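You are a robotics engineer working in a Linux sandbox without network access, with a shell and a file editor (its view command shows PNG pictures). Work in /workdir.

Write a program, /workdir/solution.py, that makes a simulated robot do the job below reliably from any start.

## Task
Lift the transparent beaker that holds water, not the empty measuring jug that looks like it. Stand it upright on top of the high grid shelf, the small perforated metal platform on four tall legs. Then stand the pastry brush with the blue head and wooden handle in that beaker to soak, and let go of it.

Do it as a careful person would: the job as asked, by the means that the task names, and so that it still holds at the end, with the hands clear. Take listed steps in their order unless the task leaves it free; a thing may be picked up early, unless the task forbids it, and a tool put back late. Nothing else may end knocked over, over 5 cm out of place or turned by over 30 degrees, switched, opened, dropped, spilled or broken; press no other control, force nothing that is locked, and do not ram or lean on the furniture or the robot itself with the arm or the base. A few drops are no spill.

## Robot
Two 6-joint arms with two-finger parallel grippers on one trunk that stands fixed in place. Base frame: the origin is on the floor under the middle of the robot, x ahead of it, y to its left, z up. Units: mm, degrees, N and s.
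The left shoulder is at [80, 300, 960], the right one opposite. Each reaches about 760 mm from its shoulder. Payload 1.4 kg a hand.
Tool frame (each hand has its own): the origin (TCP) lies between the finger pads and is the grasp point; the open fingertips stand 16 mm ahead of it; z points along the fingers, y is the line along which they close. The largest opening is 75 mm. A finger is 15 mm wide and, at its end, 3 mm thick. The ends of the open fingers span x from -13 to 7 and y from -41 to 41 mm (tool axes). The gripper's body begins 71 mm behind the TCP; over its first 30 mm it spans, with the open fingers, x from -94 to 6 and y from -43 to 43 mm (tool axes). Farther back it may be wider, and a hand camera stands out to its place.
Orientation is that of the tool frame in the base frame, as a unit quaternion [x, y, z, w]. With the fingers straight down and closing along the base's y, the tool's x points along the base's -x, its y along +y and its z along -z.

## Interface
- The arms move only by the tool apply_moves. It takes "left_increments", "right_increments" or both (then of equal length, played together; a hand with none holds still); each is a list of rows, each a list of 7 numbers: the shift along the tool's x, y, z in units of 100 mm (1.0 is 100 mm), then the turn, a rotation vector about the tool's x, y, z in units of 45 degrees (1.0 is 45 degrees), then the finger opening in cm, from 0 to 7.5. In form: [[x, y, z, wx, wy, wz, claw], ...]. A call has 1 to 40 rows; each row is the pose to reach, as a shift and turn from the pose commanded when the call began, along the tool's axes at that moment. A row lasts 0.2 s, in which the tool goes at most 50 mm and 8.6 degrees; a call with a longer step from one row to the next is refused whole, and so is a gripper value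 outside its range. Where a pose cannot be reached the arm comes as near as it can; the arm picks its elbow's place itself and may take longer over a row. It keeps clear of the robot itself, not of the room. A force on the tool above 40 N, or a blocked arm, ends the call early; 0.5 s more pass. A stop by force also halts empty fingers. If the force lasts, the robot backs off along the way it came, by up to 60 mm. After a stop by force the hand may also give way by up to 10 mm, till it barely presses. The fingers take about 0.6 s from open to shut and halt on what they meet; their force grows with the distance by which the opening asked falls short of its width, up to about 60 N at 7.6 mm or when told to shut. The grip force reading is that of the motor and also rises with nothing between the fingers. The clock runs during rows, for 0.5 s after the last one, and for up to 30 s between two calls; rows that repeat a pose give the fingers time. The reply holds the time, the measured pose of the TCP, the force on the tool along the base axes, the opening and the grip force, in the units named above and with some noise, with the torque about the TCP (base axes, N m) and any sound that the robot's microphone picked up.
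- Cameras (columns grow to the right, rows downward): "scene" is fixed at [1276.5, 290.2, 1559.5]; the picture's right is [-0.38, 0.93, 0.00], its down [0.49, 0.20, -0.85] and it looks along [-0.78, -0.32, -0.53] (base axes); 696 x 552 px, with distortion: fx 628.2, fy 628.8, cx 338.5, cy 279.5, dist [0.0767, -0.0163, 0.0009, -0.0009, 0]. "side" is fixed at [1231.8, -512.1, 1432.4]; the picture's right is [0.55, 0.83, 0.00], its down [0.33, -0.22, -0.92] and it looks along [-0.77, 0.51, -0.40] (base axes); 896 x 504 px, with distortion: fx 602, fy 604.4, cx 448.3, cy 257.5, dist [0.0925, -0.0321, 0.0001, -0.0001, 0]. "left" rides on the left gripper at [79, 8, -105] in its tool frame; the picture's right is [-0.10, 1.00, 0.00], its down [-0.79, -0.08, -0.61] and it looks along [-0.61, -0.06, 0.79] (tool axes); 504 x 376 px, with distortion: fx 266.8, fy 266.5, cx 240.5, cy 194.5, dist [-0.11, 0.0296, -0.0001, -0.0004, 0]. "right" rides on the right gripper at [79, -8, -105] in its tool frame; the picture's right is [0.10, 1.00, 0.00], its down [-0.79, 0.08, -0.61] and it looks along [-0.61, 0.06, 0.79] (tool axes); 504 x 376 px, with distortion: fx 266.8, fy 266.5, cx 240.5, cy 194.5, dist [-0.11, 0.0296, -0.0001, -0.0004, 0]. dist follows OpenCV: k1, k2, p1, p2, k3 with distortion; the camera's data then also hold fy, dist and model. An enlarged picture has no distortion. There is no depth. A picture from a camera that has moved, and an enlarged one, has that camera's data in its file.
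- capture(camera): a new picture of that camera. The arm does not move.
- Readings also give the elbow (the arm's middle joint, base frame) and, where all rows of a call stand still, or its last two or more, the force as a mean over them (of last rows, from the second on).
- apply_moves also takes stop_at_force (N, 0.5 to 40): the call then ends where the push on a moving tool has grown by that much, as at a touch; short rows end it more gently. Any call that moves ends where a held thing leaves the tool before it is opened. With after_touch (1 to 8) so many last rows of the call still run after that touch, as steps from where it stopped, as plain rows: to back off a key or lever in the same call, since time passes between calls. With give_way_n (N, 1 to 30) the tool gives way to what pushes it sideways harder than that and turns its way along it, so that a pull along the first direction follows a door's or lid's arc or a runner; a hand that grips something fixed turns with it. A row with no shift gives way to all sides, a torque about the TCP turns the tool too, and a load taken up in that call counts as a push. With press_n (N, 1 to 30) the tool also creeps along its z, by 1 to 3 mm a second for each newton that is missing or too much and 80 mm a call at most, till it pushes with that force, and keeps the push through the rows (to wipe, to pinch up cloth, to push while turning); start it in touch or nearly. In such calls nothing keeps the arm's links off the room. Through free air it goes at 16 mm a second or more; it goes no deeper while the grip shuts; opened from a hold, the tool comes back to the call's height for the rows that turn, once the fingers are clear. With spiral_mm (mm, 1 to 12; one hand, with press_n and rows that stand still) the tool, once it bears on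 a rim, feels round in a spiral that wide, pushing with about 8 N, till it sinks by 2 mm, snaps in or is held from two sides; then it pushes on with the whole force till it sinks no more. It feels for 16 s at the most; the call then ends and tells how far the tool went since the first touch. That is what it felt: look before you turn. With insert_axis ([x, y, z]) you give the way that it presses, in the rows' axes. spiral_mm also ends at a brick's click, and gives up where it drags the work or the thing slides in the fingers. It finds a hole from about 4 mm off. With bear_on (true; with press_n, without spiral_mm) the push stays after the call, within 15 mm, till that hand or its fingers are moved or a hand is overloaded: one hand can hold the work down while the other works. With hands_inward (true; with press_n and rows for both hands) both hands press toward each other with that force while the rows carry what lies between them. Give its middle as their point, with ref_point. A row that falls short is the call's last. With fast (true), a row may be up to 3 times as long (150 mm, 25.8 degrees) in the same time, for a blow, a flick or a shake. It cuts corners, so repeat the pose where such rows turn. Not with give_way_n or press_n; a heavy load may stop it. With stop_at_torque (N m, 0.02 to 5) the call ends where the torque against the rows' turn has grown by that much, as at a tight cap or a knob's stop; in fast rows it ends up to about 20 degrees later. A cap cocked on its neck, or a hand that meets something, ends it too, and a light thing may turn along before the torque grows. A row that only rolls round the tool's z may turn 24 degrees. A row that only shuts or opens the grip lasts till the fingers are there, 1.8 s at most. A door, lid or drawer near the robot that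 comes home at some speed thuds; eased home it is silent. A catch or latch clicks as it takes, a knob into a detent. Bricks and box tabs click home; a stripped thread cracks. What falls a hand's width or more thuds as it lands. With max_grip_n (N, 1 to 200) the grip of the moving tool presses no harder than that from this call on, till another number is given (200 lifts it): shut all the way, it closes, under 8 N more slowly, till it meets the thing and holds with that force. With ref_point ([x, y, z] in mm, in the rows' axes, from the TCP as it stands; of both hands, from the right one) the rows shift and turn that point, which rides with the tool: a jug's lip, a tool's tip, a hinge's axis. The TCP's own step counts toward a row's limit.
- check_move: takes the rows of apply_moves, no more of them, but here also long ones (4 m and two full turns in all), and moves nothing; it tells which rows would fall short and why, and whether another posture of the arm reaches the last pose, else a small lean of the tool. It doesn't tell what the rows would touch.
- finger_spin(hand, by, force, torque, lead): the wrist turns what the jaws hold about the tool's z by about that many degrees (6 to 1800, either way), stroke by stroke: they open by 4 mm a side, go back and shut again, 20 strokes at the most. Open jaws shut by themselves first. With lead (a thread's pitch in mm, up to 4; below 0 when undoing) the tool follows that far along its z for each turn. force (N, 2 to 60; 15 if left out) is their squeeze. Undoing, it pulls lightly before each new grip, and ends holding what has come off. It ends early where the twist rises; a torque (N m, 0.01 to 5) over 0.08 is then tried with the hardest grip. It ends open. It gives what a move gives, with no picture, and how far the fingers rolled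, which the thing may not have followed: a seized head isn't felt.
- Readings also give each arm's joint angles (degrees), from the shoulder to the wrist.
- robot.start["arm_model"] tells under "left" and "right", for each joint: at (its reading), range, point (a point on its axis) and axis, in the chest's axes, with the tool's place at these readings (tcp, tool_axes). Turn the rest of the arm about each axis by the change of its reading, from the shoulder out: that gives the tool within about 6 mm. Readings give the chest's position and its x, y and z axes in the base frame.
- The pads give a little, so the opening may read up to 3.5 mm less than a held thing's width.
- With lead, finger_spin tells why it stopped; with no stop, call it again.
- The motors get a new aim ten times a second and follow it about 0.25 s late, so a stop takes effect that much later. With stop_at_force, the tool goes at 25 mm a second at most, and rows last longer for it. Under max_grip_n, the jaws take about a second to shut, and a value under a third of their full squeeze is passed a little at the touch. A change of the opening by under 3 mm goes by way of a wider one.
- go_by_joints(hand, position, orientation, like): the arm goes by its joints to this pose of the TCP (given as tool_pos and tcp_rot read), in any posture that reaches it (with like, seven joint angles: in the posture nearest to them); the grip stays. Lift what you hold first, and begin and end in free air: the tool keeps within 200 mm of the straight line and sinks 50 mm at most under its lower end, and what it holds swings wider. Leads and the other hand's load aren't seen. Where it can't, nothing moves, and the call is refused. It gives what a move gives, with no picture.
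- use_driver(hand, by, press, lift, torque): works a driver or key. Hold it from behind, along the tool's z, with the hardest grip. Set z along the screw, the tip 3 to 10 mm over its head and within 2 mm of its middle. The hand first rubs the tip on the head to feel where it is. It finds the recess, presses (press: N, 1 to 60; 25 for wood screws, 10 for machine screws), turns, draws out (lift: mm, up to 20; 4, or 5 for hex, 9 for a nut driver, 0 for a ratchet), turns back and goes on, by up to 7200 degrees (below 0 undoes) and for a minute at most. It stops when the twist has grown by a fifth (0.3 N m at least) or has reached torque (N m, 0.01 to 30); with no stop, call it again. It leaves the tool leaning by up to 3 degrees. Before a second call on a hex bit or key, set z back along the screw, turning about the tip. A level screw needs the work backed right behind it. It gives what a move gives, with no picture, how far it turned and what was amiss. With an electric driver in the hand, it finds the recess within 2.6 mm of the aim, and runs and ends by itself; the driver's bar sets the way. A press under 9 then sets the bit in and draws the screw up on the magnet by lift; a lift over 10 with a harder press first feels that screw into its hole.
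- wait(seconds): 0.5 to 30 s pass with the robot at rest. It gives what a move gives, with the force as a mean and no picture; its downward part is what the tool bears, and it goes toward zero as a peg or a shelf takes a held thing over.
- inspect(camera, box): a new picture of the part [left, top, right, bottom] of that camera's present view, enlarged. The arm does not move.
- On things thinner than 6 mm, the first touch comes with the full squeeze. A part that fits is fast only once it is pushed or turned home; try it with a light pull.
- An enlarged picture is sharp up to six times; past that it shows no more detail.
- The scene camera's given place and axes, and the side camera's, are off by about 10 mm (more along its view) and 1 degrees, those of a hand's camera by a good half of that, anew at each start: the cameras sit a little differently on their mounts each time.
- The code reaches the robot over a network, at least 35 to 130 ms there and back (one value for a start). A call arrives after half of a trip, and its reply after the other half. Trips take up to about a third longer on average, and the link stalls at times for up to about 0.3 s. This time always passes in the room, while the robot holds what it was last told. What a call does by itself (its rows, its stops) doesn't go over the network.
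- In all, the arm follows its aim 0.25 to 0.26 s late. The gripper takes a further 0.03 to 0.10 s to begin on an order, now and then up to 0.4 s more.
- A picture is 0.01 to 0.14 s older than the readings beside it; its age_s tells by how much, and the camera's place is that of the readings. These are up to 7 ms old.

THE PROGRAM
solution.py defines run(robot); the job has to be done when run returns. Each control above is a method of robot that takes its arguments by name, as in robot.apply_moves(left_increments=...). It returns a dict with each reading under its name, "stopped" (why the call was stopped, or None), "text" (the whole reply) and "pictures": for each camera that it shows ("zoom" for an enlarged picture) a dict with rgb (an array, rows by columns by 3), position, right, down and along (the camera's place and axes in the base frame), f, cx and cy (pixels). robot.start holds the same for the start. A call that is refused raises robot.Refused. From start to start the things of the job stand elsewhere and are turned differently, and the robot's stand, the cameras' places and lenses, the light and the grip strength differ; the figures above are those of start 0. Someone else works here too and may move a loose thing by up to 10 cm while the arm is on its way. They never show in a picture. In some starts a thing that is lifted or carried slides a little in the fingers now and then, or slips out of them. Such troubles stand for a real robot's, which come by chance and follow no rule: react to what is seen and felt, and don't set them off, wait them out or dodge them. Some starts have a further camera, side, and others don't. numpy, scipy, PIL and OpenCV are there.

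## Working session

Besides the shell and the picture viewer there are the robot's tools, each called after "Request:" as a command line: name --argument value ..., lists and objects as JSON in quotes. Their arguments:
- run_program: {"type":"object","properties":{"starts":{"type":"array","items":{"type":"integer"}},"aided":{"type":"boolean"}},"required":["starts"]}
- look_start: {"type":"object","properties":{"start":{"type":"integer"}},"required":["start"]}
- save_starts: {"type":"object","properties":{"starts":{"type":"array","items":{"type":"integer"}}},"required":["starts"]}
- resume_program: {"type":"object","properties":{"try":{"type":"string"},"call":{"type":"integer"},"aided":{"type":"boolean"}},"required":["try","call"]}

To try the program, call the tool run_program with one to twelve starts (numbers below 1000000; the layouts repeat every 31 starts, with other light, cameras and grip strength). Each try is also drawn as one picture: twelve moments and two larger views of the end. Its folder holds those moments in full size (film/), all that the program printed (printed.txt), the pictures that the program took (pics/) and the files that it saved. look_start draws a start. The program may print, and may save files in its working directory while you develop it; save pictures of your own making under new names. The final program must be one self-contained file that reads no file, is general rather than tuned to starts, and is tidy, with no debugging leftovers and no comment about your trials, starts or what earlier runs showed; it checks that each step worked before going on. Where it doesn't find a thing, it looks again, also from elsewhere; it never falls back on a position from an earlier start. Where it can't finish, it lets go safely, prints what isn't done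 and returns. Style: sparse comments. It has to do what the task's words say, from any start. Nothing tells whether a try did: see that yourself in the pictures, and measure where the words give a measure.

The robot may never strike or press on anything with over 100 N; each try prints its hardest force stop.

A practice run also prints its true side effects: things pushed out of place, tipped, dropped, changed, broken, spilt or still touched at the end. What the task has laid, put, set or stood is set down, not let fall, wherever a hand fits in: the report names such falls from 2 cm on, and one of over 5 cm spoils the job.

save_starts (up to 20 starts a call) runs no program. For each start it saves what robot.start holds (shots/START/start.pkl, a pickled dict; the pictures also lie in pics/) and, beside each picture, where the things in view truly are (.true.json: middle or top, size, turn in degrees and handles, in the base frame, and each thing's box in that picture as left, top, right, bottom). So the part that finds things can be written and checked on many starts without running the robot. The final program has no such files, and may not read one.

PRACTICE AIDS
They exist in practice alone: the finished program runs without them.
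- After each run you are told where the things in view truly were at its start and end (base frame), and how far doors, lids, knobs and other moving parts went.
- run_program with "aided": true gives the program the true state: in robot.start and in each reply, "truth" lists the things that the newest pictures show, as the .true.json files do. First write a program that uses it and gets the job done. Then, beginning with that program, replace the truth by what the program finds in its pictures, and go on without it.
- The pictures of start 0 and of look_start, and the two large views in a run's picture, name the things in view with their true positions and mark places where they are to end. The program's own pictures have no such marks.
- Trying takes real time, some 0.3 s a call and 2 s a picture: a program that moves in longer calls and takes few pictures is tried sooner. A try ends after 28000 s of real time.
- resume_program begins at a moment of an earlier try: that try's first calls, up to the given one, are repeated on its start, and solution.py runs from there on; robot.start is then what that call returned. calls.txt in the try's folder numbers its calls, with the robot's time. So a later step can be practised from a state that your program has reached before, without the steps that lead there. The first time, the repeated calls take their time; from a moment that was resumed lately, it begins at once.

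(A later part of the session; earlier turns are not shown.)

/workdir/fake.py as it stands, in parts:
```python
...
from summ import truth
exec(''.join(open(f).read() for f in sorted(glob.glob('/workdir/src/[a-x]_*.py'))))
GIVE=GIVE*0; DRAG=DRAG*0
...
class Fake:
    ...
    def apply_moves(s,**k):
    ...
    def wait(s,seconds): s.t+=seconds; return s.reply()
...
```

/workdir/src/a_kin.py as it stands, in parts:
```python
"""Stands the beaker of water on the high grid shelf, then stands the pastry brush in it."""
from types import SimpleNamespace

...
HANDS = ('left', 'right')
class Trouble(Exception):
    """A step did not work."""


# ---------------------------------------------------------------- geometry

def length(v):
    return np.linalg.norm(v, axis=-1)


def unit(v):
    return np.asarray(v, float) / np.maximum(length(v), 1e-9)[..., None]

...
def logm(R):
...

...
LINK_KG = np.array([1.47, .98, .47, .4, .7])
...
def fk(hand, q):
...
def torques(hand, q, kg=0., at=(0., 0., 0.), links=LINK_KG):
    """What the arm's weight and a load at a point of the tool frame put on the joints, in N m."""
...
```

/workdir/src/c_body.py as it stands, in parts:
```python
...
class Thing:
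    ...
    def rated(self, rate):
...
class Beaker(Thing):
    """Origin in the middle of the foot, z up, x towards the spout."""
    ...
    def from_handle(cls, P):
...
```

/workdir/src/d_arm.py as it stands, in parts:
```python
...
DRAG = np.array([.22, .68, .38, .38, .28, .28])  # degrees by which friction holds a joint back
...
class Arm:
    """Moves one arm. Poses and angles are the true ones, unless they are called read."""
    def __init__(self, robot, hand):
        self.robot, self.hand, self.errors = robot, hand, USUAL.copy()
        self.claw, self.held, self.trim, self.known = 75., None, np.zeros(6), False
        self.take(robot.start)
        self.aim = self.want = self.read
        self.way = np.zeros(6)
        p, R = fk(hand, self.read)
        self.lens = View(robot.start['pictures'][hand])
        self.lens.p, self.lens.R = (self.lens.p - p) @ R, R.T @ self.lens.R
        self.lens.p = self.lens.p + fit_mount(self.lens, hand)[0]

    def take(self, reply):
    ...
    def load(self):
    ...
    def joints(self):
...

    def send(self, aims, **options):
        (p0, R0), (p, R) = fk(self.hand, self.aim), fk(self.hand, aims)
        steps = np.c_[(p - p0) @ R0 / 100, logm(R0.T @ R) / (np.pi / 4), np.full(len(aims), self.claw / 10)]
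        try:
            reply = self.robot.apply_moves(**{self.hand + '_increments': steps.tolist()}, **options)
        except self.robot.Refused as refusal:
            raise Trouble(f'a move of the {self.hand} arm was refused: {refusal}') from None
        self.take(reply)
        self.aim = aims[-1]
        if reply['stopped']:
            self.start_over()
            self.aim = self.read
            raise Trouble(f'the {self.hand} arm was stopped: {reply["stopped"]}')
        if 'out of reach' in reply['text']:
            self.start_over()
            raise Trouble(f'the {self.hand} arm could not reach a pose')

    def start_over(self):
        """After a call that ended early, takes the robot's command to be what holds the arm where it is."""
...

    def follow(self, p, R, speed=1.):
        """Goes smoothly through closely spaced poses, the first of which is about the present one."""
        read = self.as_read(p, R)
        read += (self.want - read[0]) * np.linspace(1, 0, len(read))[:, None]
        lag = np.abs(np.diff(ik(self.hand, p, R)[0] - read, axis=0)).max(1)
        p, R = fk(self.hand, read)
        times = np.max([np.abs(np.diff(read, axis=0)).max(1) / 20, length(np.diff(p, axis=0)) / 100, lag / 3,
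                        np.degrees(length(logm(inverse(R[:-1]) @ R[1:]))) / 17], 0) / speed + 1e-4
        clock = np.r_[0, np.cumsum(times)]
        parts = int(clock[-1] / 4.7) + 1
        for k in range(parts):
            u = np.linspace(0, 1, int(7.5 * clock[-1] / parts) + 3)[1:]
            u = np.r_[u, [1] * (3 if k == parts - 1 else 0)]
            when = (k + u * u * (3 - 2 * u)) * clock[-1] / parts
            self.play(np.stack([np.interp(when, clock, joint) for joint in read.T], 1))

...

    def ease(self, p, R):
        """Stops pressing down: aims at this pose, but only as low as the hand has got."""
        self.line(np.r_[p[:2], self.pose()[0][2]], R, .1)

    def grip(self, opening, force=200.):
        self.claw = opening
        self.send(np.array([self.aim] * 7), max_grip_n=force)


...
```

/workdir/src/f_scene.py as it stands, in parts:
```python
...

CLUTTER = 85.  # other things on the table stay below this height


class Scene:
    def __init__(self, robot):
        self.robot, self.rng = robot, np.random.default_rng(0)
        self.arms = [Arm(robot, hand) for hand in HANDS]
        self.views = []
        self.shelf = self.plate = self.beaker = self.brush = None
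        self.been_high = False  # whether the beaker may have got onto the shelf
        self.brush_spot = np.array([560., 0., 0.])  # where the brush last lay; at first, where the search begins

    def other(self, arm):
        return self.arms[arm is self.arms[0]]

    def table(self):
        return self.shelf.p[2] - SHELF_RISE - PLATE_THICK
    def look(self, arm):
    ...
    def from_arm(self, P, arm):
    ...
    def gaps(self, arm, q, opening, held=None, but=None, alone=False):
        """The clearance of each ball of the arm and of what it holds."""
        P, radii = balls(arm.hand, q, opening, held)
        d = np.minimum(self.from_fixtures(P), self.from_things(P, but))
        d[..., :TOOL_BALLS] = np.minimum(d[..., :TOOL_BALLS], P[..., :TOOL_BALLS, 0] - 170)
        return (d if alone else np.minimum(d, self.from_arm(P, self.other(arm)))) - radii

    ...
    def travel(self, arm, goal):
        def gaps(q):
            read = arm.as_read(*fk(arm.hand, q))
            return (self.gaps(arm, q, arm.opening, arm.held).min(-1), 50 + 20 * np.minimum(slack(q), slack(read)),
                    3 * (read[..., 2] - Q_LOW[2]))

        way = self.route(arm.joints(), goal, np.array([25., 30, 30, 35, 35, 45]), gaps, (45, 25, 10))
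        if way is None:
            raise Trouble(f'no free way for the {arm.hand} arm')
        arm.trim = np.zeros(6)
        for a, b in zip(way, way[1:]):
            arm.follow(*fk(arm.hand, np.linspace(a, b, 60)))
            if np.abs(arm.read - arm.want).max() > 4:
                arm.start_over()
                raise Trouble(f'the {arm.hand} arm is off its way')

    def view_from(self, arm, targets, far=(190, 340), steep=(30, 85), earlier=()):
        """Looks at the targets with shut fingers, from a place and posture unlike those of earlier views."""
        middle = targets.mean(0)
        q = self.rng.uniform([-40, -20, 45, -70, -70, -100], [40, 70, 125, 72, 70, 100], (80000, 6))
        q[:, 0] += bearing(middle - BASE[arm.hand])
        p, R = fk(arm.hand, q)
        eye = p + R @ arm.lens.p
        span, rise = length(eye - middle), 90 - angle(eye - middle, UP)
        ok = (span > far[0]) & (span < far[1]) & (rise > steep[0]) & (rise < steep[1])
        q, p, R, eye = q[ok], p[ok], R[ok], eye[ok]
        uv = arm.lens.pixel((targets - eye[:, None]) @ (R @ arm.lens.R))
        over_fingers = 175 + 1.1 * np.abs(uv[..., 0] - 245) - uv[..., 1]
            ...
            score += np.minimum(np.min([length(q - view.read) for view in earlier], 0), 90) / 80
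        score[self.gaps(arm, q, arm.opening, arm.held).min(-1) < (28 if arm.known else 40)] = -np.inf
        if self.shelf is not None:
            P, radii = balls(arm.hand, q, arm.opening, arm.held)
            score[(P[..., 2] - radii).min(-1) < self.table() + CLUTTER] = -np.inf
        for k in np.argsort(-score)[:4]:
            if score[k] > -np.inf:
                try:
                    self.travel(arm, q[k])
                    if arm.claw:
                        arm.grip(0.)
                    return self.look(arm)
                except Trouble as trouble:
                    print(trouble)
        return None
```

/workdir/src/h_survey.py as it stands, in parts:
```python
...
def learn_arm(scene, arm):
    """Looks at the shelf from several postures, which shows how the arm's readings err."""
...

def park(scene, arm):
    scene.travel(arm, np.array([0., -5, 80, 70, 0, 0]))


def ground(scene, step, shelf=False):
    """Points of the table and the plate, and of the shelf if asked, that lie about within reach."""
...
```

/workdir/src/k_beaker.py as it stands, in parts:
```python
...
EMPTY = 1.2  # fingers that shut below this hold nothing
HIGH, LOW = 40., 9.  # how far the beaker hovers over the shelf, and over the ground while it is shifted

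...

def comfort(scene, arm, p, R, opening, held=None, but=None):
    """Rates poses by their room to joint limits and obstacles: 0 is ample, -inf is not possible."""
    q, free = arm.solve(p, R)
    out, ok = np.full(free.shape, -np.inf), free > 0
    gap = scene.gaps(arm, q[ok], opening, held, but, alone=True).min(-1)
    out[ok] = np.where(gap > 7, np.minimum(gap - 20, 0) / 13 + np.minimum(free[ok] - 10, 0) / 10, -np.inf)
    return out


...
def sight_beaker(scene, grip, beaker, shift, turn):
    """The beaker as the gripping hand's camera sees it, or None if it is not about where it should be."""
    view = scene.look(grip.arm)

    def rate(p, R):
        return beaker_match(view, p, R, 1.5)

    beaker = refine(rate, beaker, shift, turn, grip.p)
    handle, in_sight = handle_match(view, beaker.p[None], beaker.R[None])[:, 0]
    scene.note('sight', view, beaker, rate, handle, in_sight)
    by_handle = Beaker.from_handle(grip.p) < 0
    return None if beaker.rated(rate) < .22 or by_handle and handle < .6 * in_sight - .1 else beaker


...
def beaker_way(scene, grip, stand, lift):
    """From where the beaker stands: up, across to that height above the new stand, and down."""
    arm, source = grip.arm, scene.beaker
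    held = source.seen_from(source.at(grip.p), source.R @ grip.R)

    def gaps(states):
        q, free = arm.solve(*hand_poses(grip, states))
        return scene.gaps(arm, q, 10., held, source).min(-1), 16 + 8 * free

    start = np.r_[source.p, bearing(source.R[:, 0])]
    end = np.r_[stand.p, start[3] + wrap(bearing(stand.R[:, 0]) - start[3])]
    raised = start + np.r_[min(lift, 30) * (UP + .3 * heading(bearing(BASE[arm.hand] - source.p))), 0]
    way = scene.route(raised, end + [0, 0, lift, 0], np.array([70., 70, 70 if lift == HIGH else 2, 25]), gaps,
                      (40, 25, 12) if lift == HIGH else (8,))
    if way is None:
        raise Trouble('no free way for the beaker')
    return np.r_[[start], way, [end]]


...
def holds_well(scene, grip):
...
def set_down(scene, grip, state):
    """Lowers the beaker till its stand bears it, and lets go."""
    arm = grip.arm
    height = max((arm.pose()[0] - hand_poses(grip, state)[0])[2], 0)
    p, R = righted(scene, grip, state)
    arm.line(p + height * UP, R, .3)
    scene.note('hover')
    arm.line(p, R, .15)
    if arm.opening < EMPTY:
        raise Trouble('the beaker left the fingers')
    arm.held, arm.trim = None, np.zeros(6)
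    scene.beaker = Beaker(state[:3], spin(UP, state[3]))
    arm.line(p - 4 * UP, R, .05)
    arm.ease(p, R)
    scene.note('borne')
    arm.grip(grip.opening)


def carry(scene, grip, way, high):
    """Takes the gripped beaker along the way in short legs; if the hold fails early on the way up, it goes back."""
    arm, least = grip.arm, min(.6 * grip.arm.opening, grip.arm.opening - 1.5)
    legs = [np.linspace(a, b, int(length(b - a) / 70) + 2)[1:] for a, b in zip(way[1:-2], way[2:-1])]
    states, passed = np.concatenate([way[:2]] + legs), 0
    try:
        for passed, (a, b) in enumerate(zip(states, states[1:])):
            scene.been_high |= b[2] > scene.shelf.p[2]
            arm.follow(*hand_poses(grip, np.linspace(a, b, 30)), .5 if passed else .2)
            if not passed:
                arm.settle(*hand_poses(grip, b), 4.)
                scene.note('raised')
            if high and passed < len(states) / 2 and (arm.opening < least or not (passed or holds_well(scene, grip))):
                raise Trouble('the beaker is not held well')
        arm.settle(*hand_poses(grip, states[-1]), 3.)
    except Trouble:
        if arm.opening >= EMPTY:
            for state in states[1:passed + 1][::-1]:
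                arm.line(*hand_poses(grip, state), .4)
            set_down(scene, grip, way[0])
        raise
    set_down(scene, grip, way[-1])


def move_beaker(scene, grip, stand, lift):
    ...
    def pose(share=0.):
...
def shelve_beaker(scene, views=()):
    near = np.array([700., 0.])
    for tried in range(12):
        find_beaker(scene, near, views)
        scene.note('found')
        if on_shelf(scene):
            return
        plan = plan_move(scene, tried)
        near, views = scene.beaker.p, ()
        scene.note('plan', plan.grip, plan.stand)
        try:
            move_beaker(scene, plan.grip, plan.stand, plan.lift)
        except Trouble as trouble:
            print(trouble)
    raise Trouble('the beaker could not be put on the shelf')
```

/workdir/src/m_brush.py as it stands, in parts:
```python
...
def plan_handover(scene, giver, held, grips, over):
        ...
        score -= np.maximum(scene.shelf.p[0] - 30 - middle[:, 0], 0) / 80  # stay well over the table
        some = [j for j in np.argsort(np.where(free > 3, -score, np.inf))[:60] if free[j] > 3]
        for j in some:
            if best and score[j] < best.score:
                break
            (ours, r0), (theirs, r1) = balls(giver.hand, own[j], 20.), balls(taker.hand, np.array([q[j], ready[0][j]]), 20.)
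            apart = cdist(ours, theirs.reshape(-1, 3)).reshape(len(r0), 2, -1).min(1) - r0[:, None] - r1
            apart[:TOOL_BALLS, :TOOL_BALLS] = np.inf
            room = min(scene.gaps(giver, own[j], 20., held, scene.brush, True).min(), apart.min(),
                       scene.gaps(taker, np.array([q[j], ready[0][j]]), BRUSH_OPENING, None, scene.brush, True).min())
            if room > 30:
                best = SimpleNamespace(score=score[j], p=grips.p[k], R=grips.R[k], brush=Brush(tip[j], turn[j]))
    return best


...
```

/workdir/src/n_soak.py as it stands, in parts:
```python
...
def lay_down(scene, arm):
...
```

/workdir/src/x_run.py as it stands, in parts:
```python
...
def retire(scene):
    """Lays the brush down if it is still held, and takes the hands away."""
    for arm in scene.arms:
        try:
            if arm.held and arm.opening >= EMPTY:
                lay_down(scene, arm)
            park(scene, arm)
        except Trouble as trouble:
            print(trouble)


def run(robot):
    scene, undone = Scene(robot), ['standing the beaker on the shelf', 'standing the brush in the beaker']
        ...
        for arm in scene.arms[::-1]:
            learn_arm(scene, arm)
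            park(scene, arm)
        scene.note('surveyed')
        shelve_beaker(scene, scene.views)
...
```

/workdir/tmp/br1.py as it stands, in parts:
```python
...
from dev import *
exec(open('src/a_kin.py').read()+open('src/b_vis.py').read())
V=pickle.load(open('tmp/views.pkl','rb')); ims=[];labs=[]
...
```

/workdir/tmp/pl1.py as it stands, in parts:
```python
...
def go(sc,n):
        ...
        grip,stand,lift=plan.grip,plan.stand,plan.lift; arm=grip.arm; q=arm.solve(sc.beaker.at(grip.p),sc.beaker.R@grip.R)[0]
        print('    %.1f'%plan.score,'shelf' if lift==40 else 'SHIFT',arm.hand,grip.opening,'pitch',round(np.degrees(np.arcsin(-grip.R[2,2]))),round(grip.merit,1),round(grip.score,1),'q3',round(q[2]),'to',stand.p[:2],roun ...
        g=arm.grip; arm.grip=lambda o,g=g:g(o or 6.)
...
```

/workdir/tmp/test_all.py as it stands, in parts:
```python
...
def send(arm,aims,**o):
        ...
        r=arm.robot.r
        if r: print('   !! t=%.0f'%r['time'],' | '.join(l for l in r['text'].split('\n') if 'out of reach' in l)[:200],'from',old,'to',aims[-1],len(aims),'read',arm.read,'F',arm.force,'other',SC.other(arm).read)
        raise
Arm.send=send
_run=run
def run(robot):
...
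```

```bash
cd /workdir && rm -rf src_bak_0700 && cp -r src src_bak_0700 && python - <<'EOF'
import re
def sub(f,a,b,n=1):
    s=open('src/'+f).read(); assert s.count(a)>=1,(f,a); 
    if n: assert s.count(a)==n,(f,a,s.count(a))
    open('src/'+f,'w').write(s.replace(a,b))
f='d_arm.py'
s=open('src/'+f).read()
i=s.index('    def send(self'); j=s.index('    def follow(self')
s=s[:i]+'''    def increments(self, aims):
        (p0, R0), (p, R) = fk(self.hand, self.aim), fk(self.hand, aims)
        steps = np.c_[(p - p0) @ R0 / 100, logm(R0.T @ R) / (np.pi / 4), np.full(len(aims), self.claw / 10)]
        return {self.hand + '_increments': steps.tolist()}

    def send(self, aims, **options):
        try:
            reply = self.robot.apply_moves(**self.increments(aims), **options)
        except self.robot.Refused as refusal:
            raise Trouble(f'a move of the {self.hand} arm was refused: {refusal}') from None
        self.aim = aims[-1]
        for arm in (self, self.other):
            arm.take(reply)
            if reply['stopped']:
                arm.forget()
                arm.aim = arm.read
        if reply['stopped']:
            raise Trouble(f'the {self.hand} arm was stopped: {reply["stopped"]}')

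    def forget(self):
        self.trim, self.way, self.want = np.zeros(6), np.zeros(6), self.read

    def lead(self, read, way):
        """How far ahead of a posture the motors must aim to hold it."""
        return self.trim + DRAG * way - GIVE * torques(self.hand, read, *self.load(), 0 * LINK_KG)

    def play(self, reads):
        aims, way, extra = [], self.way, self.aim - self.want - self.lead(self.want, self.way)
        for k, (last, read) in enumerate(zip([self.want, *reads], reads)):
            way = np.clip(way + np.clip((read - last) / .08, -1, 1), -1, 1)
            aims.append(read + self.lead(read, way) + extra * max(0, 1 - (k + 1) / min(6, len(reads) - 2)))
        if 'fall short' in self.robot.check_move(**self.increments(np.array(aims)))['text']:
            raise Trouble(f'the {self.hand} arm cannot reach a pose')
        self.way, self.want = way, reads[-1]
        self.send(np.array(aims))

'''+s[j:]
i=s.index('    def ease(self'); j=s.index('    def grip(self')
s=s[:i]+'''    def ease(self):
        """Stops pressing on what the hand has met."""
        self.forget()
        self.play(np.array([self.read] * 6))

'''+s[j:]
s=s.replace("        self.claw, self.held, self.trim, self.known = 75., None, np.zeros(6), False\n        self.take(robot.start)\n        self.aim = self.want = self.read\n        self.way = np.zeros(6)\n",
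"        self.claw, self.held, self.known, self.other = 75., None, False, None\n        self.take(robot.start)\n        self.forget()\n        self.aim = self.read\n")
open('src/'+f,'w').write(s)
f='f_scene.py'
sub(f,"""        self.arms = [Arm(robot, hand) for hand in HANDS]
""","""        self.arms = left, right = [Arm(robot, hand) for hand in HANDS]
        left.other, right.other = right, left
""")
sub(f,"""    def other(self, arm):
        return self.arms[arm is self.arms[0]]

""","")
sub(f,"np.minimum(d, self.from_arm(P, self.other(arm)))","np.minimum(d, self.from_arm(P, arm.other) - ELBOW_ROOM)")
sub(f,"CLUTTER = 85.  # other things on the table stay below this height\n","CLUTTER = 85.  # other things on the table stay below this height\nELBOW_ROOM = 20.  # the robot keeps its arms this much farther apart\nPARKED = np.array([0., -5, 80, 70, 0, 0])\n")
sub(f,"""                arm.start_over()
                raise Trouble(f'the {arm.hand} arm is off its way')
""","""                arm.forget()
                arm.aim = arm.read + arm.lead(arm.read, arm.way)
                raise Trouble(f'the {arm.hand} arm is off its way')

    def park(self, arm):
        if np.abs(arm.joints() - PARKED).max() > 6:
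            self.travel(arm, PARKED)
""")
sub(f,"""        middle = targets.mean(0)
""","""        if not arm.other.held:
            self.park(arm.other)
        middle = targets.mean(0)
""")
sub('h_survey.py','''def park(scene, arm):
    scene.travel(arm, np.array([0., -5, 80, 70, 0, 0]))


''','')
import glob
for g in glob.glob('src/[a-x]_*.py'):
    s=open(g).read()
    s=re.sub(r'(?:scene|self)\.other\(([a-z.]+)\)',r'\1.other',s)
    s=re.sub(r'\bpark\(scene, ',r'scene.park(',s)
    s=s.replace('arm.ease(p, R)','arm.ease()')
    open(g,'w').write(s)
sub('k_beaker.py','(40, 25, 12) if lift == HIGH else (8,))','(55, 40, 25, 12) if lift == HIGH else (8, 0))')
sub('k_beaker.py','HIGH, LOW = 40., 9.','HIGH, LOW = 55., 9.')
sub('k_beaker.py',"    arm, least = grip.arm, min(.6 * grip.arm.opening, grip.arm.opening - 1.5)\n","    arm, opening = grip.arm, grip.arm.opening\n    play = 1. if by_handle(grip) else max(.4 * opening, 1.5)\n")
sub('k_beaker.py',"""            if high and passed < len(states) / 2 and (arm.opening < least or not (passed or holds_well(scene, grip))):
                raise""","""            slid = abs(arm.opening - opening) > play
            if high and passed < len(states) / 2 and (slid or not (passed or holds_well(scene, grip))):
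                raise""")
sub('k_beaker.py',"""    by_handle = Beaker.from_handle(grip.p) < 0
    return None if beaker.rated(rate) < .22 or by_handle and handle""","""    return None if beaker.rated(rate) < .22 or by_handle(grip) and handle""")
sub('k_beaker.py',"def comfort(scene","def by_handle(grip):\n    return Beaker.from_handle(grip.p) < 0\n\n\ndef comfort(scene")
sub('m_brush.py',"apart.min(),","apart.min() - ELBOW_ROOM,")
sub('x_run.py',"            learn_arm(scene, arm)\n            scene.park(arm)\n","            learn_arm(scene, arm)\n")
EOF
grep -n 'other' src/[a-x]_*.py | cut -c1-170; cat fake.py; cat tmp/pl3.py
```

```text
src/d_arm.py:20:        self.claw, self.held, self.known, self.other = 75., None, False, None
src/d_arm.py:79:        for arm in (self, self.other):
src/f_scene.py:5:CLUTTER = 85.  # other things on the table stay below this height
src/f_scene.py:14:        left.other, right.other = right, left
src/f_scene.py:117:        return (d if alone else np.minimum(d, self.from_arm(P, arm.other) - ELBOW_ROOM)) - radii
src/f_scene.py:186:        if not arm.other.held:
src/f_scene.py:187:            self.park(arm.other)
src/f_scene.py:204:        blocked = self.from_arm(lines, arm.other) < 8
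src/k_beaker.py:277:    scene.park(arm.other)
src/m_brush.py:81:    taker = giver.other
src/m_brush.py:144:    """The best grip from which the brush can get into the beaker, directly or by way of the other hand."""
src/m_brush.py:150:        useful = [pick for pick in picks if takes[pick.arm.other].dips == dips == (pick.place < NEAR_END)]
src/m_brush.py:152:            grips, over = takes[pick.arm.other], scene.brush.at(Brush.MIDDLE)
src/n_soak.py:49:    scene.park(arm.other)
src/n_soak.py:74:    """Lets the other hand's camera tell how the brush sits in this hand, from so many good views."""
src/n_soak.py:77:        view = scene.view_from(arm.other, np.r_[brush.at(Brush.MARKS), also], (220, 420), (5, 70), views)
src/n_soak.py:93:    taker = giver.other
src/n_soak.py:125:            raise Trouble('the other hand did not get the brush')
src/n_soak.py:151:    other, goal, tip = arm.other, best_dip(scene, arm, arm.held)[0], scene.beaker.p
src/n_soak.py:153:    scene.park(other)
src/n_soak.py:161:    scene.park(other)
src/n_soak.py:190:    scene.park(arm.other)
"""Kinematic stand-in for offline planning checks."""
import sys,time,glob,pickle,copy; sys.path.insert(0,'/workdir')
from dev import *
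from summ import truth
exec(''.join(open(f).read() for f in sorted(glob.glob('/workdir/src/[a-x]_*.py'))))
GIVE=GIVE*0; DRAG=DRAG*0
np.set_printoptions(suppress=True,linewidth=220,precision=1)
class Fake:
    class Refused(Exception): pass
    def __init__(s,n):
        s.start=pickle.load(open(f'/workdir/shots/{n}/start.pkl','rb')); s.t=0; s.calls=0
        s.P={h:(np.array(s.start[h+'_tool_pos']),Rotation.from_quat(s.start[h+'_tcp_rot']).as_matrix()) for h in HANDS}; s.o={h:75. for h in HANDS}
    def reply(s):
        r={'stopped':None,'text':''}
        for h in HANDS: r.update({h+'_tool_pos':s.P[h][0],h+'_tcp_rot':Rotation.from_matrix(s.P[h][1]).as_quat(),h+'_opening':s.o[h],h+'_force':np.zeros(3)})
        return r
    def apply_moves(s,**k):
        for h in HANDS:
            if h+'_increments' in k:
                r=np.array(k[h+'_increments']); assert len(r)<=40; d=np.diff(np.r_[np.zeros((1,6)),r[:,:6]],axis=0)
                assert length(d[:,:3]).max()<.5 and length(d[:,3:]).max()*45<8.6,(length(d[:,:3]).max(),length(d[:,3:]).max()*45)
                p,R=s.P[h]; s.P[h]=p+R@r[-1,:3]*100,R@rotv(r[-1,3:6]*np.pi/4); s.o[h]=r[-1,6]*10; s.t+=.2*len(r)+.5; s.calls+=1
        return s.reply()
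    def wait(s,seconds): s.t+=seconds; return s.reply()
def true_things(T):
    b=T['transparent beaker']; c=np.array(b['centre'])+13*heading(b['yaw']); c[2]=b['foot_top_z'][0]
    r=T['pastry brush']; e=heading(r['yaw'])
    return Beaker(c,spin(UP,b['yaw'])),Brush(np.array(r['centre'])+103*e-.5*UP,spin(UP,r['yaw']+180))
def staged(n,cls=None):
    sc=(cls or Scene)(Fake(n)); T=truth(n)
    sc.shelf=Thing(T['high grid shelf']['top'],np.eye(3)); sc.plate=np.array([36.5,100,-999.]),np.array([300,295,-168.])
    sc.beaker,sc.brush=true_things(T)
    for a in sc.arms:
        a.known=True; a.follow(*fk(a.hand,np.linspace(a.joints(),[0,-5,80,70,0,0],30)))
    return sc
import sys; sys.path.insert(0,'.')
from fake import *
import fake
def stage(n):
    sc=staged(n); plan=plan_shelving(sc,ranked_grips(sc))
    sc.beaker=plan.stand if plan.score>6.5 else Beaker(sc.shelf.p,spin(UP,60)); return sc
def cups(sc,pick):
    q=pick.arm.solve(sc.brush.at(pick.at),sc.brush.R@pick.turned)[0]; P,r=balls(pick.arm.hand,q,pick.opening)
    return min((from_post(P,sc.shelf.p+[x,y,0],42,895)-r).min() for x,y in ((195,362),(126,548),(180,548)))
def describe(sc):
    t=time.time(); pick=plan_pick(sc)
    if pick is None: print('NONE'); return
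    held=in_hand(pick.p,pick.R); z=pick.R[:,2]
    print(pick.arm.hand,'at',pick.place,'phi %.0f lean %.0f twist %.0f score %.1f cup %.0f'%(angle(z,[1,0,0]),pick.lean,pick.twist,pick.score,cups(sc,pick)),end=' ')
    if pick.place>NEAR_END and best_dip(sc,pick.arm,held)[1]>-np.inf: print('DIRECT %.1f'%best_dip(sc,pick.arm,held)[1],end=' ')
    else:
        o=sc.other(pick.arm); h=plan_handover(sc,pick.arm,held,takers_grips(sc,o),sc.brush.at(Brush.MIDDLE))
        d,e=best_dip(sc,o,in_hand(h.p,h.R))
        print('hand %.1f'%h.score,h.brush.at([100,0,0]),'take',round(h.p[0]),'phi %.0f'%angle(h.R[:,2],[1,0,0]),'dip %.1f'%e,end=' ')
    print('t %.1f'%(time.time()-t))
if __name__=='__main__':
  for n in map(int,sys.argv[1:]) if sys.argv[1:] else range(31):
    sc=stage(n); print(n,sc.brush.at([103,0,0])[:2],round(bearing(sc.brush.R[:,0])),end=' '); describe(sc)
```

```bash
cd /workdir && python - <<'EOF'
def sub(f,a,b,n=1):
    s=open(f).read(); assert s.count(a)==n,(f,a,s.count(a))
    open(f,'w').write(s.replace(a,b))
sub('src/d_arm.py',"""            raise Trouble(f'the {self.hand} arm was stopped: {reply["stopped"]}')
""","""            raise Trouble(f'the {self.hand} arm was stopped: {reply["stopped"]}')
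        if 'out of reach' in reply['text']:
            self.stray()
""")
sub('src/d_arm.py',"""    def lead(self, read, way):
""","""    def stray(self):
        \"\"\"Gives a move up, and takes the robot's command to be what holds the arm where it is.\"\"\"
        self.forget()
        self.aim = self.read + self.lead(self.read, self.way)
        raise Trouble(f'the {self.hand} arm is off its way')

    def lead(self, read, way):
""")
sub('src/f_scene.py',"""                arm.forget()
                arm.aim = arm.read + arm.lead(arm.read, arm.way)
                raise Trouble(f'the {arm.hand} arm is off its way')
""","""                arm.stray()
""")
sub('src/f_scene.py',"""        if not arm.other.held:
            self.park(arm.other)
""","""        if not arm.other.held:
            with reported():
                self.park(arm.other)
""")
sub('src/f_scene.py',"""                try:
                    self.travel(arm, q[k])
                    if arm.claw:
                        arm.grip(0.)
                    return self.look(arm)
                except Trouble as trouble:
                    print(trouble)
""","""                with reported():
                    self.travel(arm, q[k])
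                    if arm.claw:
                        arm.grip(0.)
                    return self.look(arm)
""")
sub('src/k_beaker.py',"""        try:
            move_beaker(scene, plan.grip, plan.stand, plan.lift)
        except Trouble as trouble:
            print(trouble)
""","""        with reported():
            move_beaker(scene, plan.grip, plan.stand, plan.lift)
""")
sub('src/x_run.py',"""        try:
            if arm.held and arm.opening >= EMPTY:
                lay_down(scene, arm)
            scene.park(arm)
        except Trouble as trouble:
            print(trouble)
""","""        with reported():
            if arm.held and arm.opening >= EMPTY:
                lay_down(scene, arm)
            scene.park(arm)
""")
sub('src/a_kin.py','''    """A step did not work."""
''','''    """A step did not work."""


@contextmanager
def reported():
    """Prints the trouble of a step, and goes on after it."""
    try:
        yield
    except Trouble as trouble:
        print(trouble)
''')
sub('src/a_kin.py','from types import','from contextlib import contextmanager\nfrom types import')
sub('fake.py',"    def wait(s,seconds)","    def check_move(s,**k): return {'text':''}\n    def wait(s,seconds)")
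sub('tmp/pl3.py',"sc.other(pick.arm)","pick.arm.other")
s=open('tmp/pl1.py').read().replace('lift==40','lift==HIGH'); open('tmp/pl1.py','w').write(s)
s=open('tmp/dev_common.py').read()
s=s.replace("""    def apply_moves(s,**k):""","""    def check_move(s,**k):
        r=s.robot.check_move(**k)
        if 'fall short' in r['text']: print('   !! check',r['text'][:150],[a.read.round().tolist() for a in SC.arms])
        return r
    def apply_moves(s,**k):""").replace('SC.other(arm).read','arm.other.read')
s=s.replace("_run=run","""_stray=Arm.stray
def stray(arm):
    print('   !! stray',arm.hand,'read',arm.read,'want',arm.want); _stray(arm)
Arm.stray=stray
_settle=Arm.settle
def settle(arm,p,R,within=1.):
    try: _settle(arm,p,R,within)
    except Trouble:
        print('   !! settle',arm.pose()[0]-p,arm.read,arm.trim); raise
Arm.settle=settle
_run=run""")
open('tmp/dev_common.py','w').write(s)
EOF
./build.sh tmp/dev_common.py tmp/test_all.py; (timeout 570 python tmp/pl1.py 0 1 2 3 4 5 6 7 8 9 10 11 12 13 14 15 > tmp/pl1a.txt 2>&1 &  timeout 570 python tmp/pl1.py 16 17 18 19 20 21 22 23 24 25 26 27 28 29 30 > tmp/pl1b.txt 2>&1; wait); cat tmp/pl1a.txt tmp/pl1b.txt | cut -c1-130
```

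```text
0 [783.  -71.9] -4
    9.7 shelf right 34.0 pitch 25 9.6 9.6 q3 49 to [ 631. -252.] 5 ok 0.8
1 [681.1 -84.4] 173
    1.5 SHIFT right 24.0 pitch 20 5.0 4.5 q3 32 to [657.1 -24.4] -127 ok 1.4
    4.1 SHIFT left 24.0 pitch 17 4.2 4.2 q3 39 to [657.1 -24.4] -52 ok 1.1
    8.7 shelf right 34.0 pitch 25 8.7 8.7 q3 38 to [ 581. -252.] -25 ok 1.3
2 [774.8 -58. ] 91
    4.5 SHIFT right 24.0 pitch 15 1.8 1.1 q3 31 to [714.8 -43. ] 61 ok 0.7
    7.5 shelf right 34.0 pitch 20 8.4 7.5 q3 81 to [ 631. -252.] 55 ok 0.7
3 [672.7  10.2] -100
    8.1 shelf left 34.0 pitch 20 9.0 8.1 q3 43 to [ 581. -152.] -65 ok 1.2
4 [750.  -5.] 0
    9.7 shelf right 34.0 pitch 25 9.6 9.6 q3 52 to [ 631. -202.] 10 ok 1.1
5 [704.9 -70.5] 47
    7.4 shelf right 34.0 pitch 20 8.4 7.4 q3 86 to [ 581. -252.] 55 ok 0.9
6 [763.7 -19.7] -26
    8.7 shelf right 34.0 pitch 25 8.7 8.7 q3 38 to [ 631. -202.] -25 ok 2.0
7 [700.5  12.4] -36
    9.1 shelf left 34.0 pitch 20 9.5 9.1 q3 89 to [ 581. -152.] -40 ok 1.1
8 [720.1 -23.4] 173
    1.1 SHIFT left 24.0 pitch 15 3.5 3.5 q3 37 to [708.1 -23.4] 143 ok 0.9
    0.9 SHIFT left 24.0 pitch 17 4.1 4.1 q3 35 to [708.1 -23.4] 113 ok 0.9
    4.5 SHIFT left 24.0 pitch 15 3.5 3.5 q3 38 to [708.1  36.6] 68 ok 0.8
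    7.5 shelf right 34.0 pitch 20 8.4 7.5 q3 70 to [ 631. -202.] 60 ok 0.9
9 [733.6  12.2] -143
    6.8 SHIFT left 24.0 pitch 17 4.2 3.8 q3 32 to [661.6  27.2] -98 ok 1.0
    8.3 shelf left 34.0 pitch 20 8.8 8.4 q3 40 to [ 581. -152.] -60 ok 0.9
10 [704.2 -81.4] -20
    9.7 shelf right 34.0 pitch 25 9.6 9.6 q3 62 to [ 581. -252.] 5 ok 1.3
11 [702.8 -38.5] -25
    9.5 shelf right 34.0 pitch 25 9.5 9.5 q3 46 to [ 581. -202.] 5 ok 1.6
12 [700.  45.] 0
    9.7 shelf right 34.0 pitch 25 9.6 9.6 q3 57 to [ 581. -152.] 15 ok 1.1
13 [700.  -5.] 0
    9.7 shelf right 34.0 pitch 25 9.6 9.6 q3 73 to [ 581. -202.] 10 ok 1.4
14 [750. -55.] 0
    9.7 shelf right 34.0 pitch 25 9.6 9.6 q3 66 to [ 631. -252.] 5 ok 0.8
15 [711.9 -18.3] -24
    9.3 shelf right 34.0 pitch 25 9.3 9.3 q3 48 to [ 581. -202.] 0 ok 1.6
16 [706.7 -92. ] -87
    4.1 SHIFT left 34.0 pitch 25 8.3 8.0 q3 32 to [658.7 -47. ] -27 ok 0.9
    9.7 shelf right 34.0 pitch 25 9.6 9.6 q3 48 to [ 581. -252.] 5 ok 1.6
17 [700.  -5.] 0
    9.7 shelf right 34.0 pitch 25 9.6 9.6 q3 73 to [ 581. -202.] 10 ok 1.5
18 [764.4 -14.5] 106
    4.7 SHIFT left 24.0 pitch 7 -1.7 -2.3 q3 31 to [716.4  45.5] 61 ok 0.6
    8.3 shelf right 34.0 pitch 25 8.3 8.3 q3 60 to [ 631. -202.] 55 ok 0.8
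19 [709.  -90.8] 1
    9.7 shelf right 34.0 pitch 25 9.6 9.6 q3 88 to [ 581. -252.] 5 ok 1.2
20 [688.2 -64.5] -169
    1.4 SHIFT left 24.0 pitch 15 3.5 3.5 q3 36 to [664.2 -19.5] -109 ok 1.3
    4.5 SHIFT left 34.0 pitch 25 8.3 8.0 q3 33 to [664.2 -79.5] -34 ok 1.1
    9.5 shelf right 34.0 pitch 25 9.5 9.5 q3 56 to [ 581. -252.] 0 ok 1.5
21 [ 668.9 -102. ] -86
    3.7 SHIFT left 34.0 pitch 25 8.9 8.9 q3 42 to [668.9 -87. ] -26 ok 1.0
    9.7 shelf right 34.0 pitch 25 9.6 9.6 q3 64 to [ 581. -252.] 5 ok 1.3
22 [750.  -5.] 0
    9.7 shelf right 34.0 pitch 25 9.6 9.6 q3 52 to [ 631. -202.] 10 ok 1.1
23 [751.9 -93.6] -104
    3.7 SHIFT right 24.0 pitch 12 0.5 0.1 q3 33 to [715.9 -33.6] -59 ok 0.7
    7.5 shelf right 34.0 pitch 20 8.4 7.5 q3 39 to [ 631. -252.] -50 ok 0.8
24 [734.  -36.8] 1
    9.7 shelf right 34.0 pitch 25 9.6 9.6 q3 69 to [ 581. -202.] 10 ok 1.2
25 [687.  -14.2] -179
    2.6 SHIFT left 24.0 pitch 20 5.0 5.0 q3 39 to [663.  -29.2] 121 ok 1.5
    3.4 SHIFT left 24.0 pitch 15 3.5 3.5 q3 59 to [663.   15.8] 61 ok 1.2
    7.5 shelf right 34.0 pitch 20 8.4 7.5 q3 89 to [ 581. -202.] 65 ok 1.1
26 [713.1 -34.1] -147
    3.0 SHIFT left 24.0 pitch 10 -0.6 -1.5 q3 27 to [665.1  25.9] -57 ok 1.1
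    7.5 shelf right 34.0 pitch 20 8.4 7.5 q3 45 to [ 581. -202.] -40 ok 1.3
27 [717.8 -68.5] 25
    8.9 shelf right 34.0 pitch 25 9.1 8.9 q3 85 to [ 581. -252.] 25 ok 0.9
28 [793.6  46.4] 15
    8.4 shelf right 34.0 pitch 20 9.9 8.4 q3 31 to [ 631. -152.] 15 ok 1.2
29 [679.9 -27.3] 159
    2.1 SHIFT left 24.0 pitch 15 3.3 3.3 q3 42 to [655.9   2.7] 84 ok 1.3
    4.0 SHIFT left 24.0 pitch 20 4.5 4.4 q3 39 to [655.9   2.7] 24 ok 1.1
    9.5 shelf right 34.0 pitch 25 9.5 9.5 q3 97 to [ 581. -202.] 15 ok 1.3
30 [707.   10.7] 177
    3.7 SHIFT left 24.0 pitch 17 4.2 3.5 q3 29 to [659.   -4.3] 102 ok 1.6
    3.7 SHIFT left 24.0 pitch 15 3.5 3.5 q3 67 to [659.   40.7] 42 ok 1.1
    9.1 shelf right 34.0 pitch 25 9.1 9.1 q3 90 to [ 581. -202.] 30 ok 1.2
```

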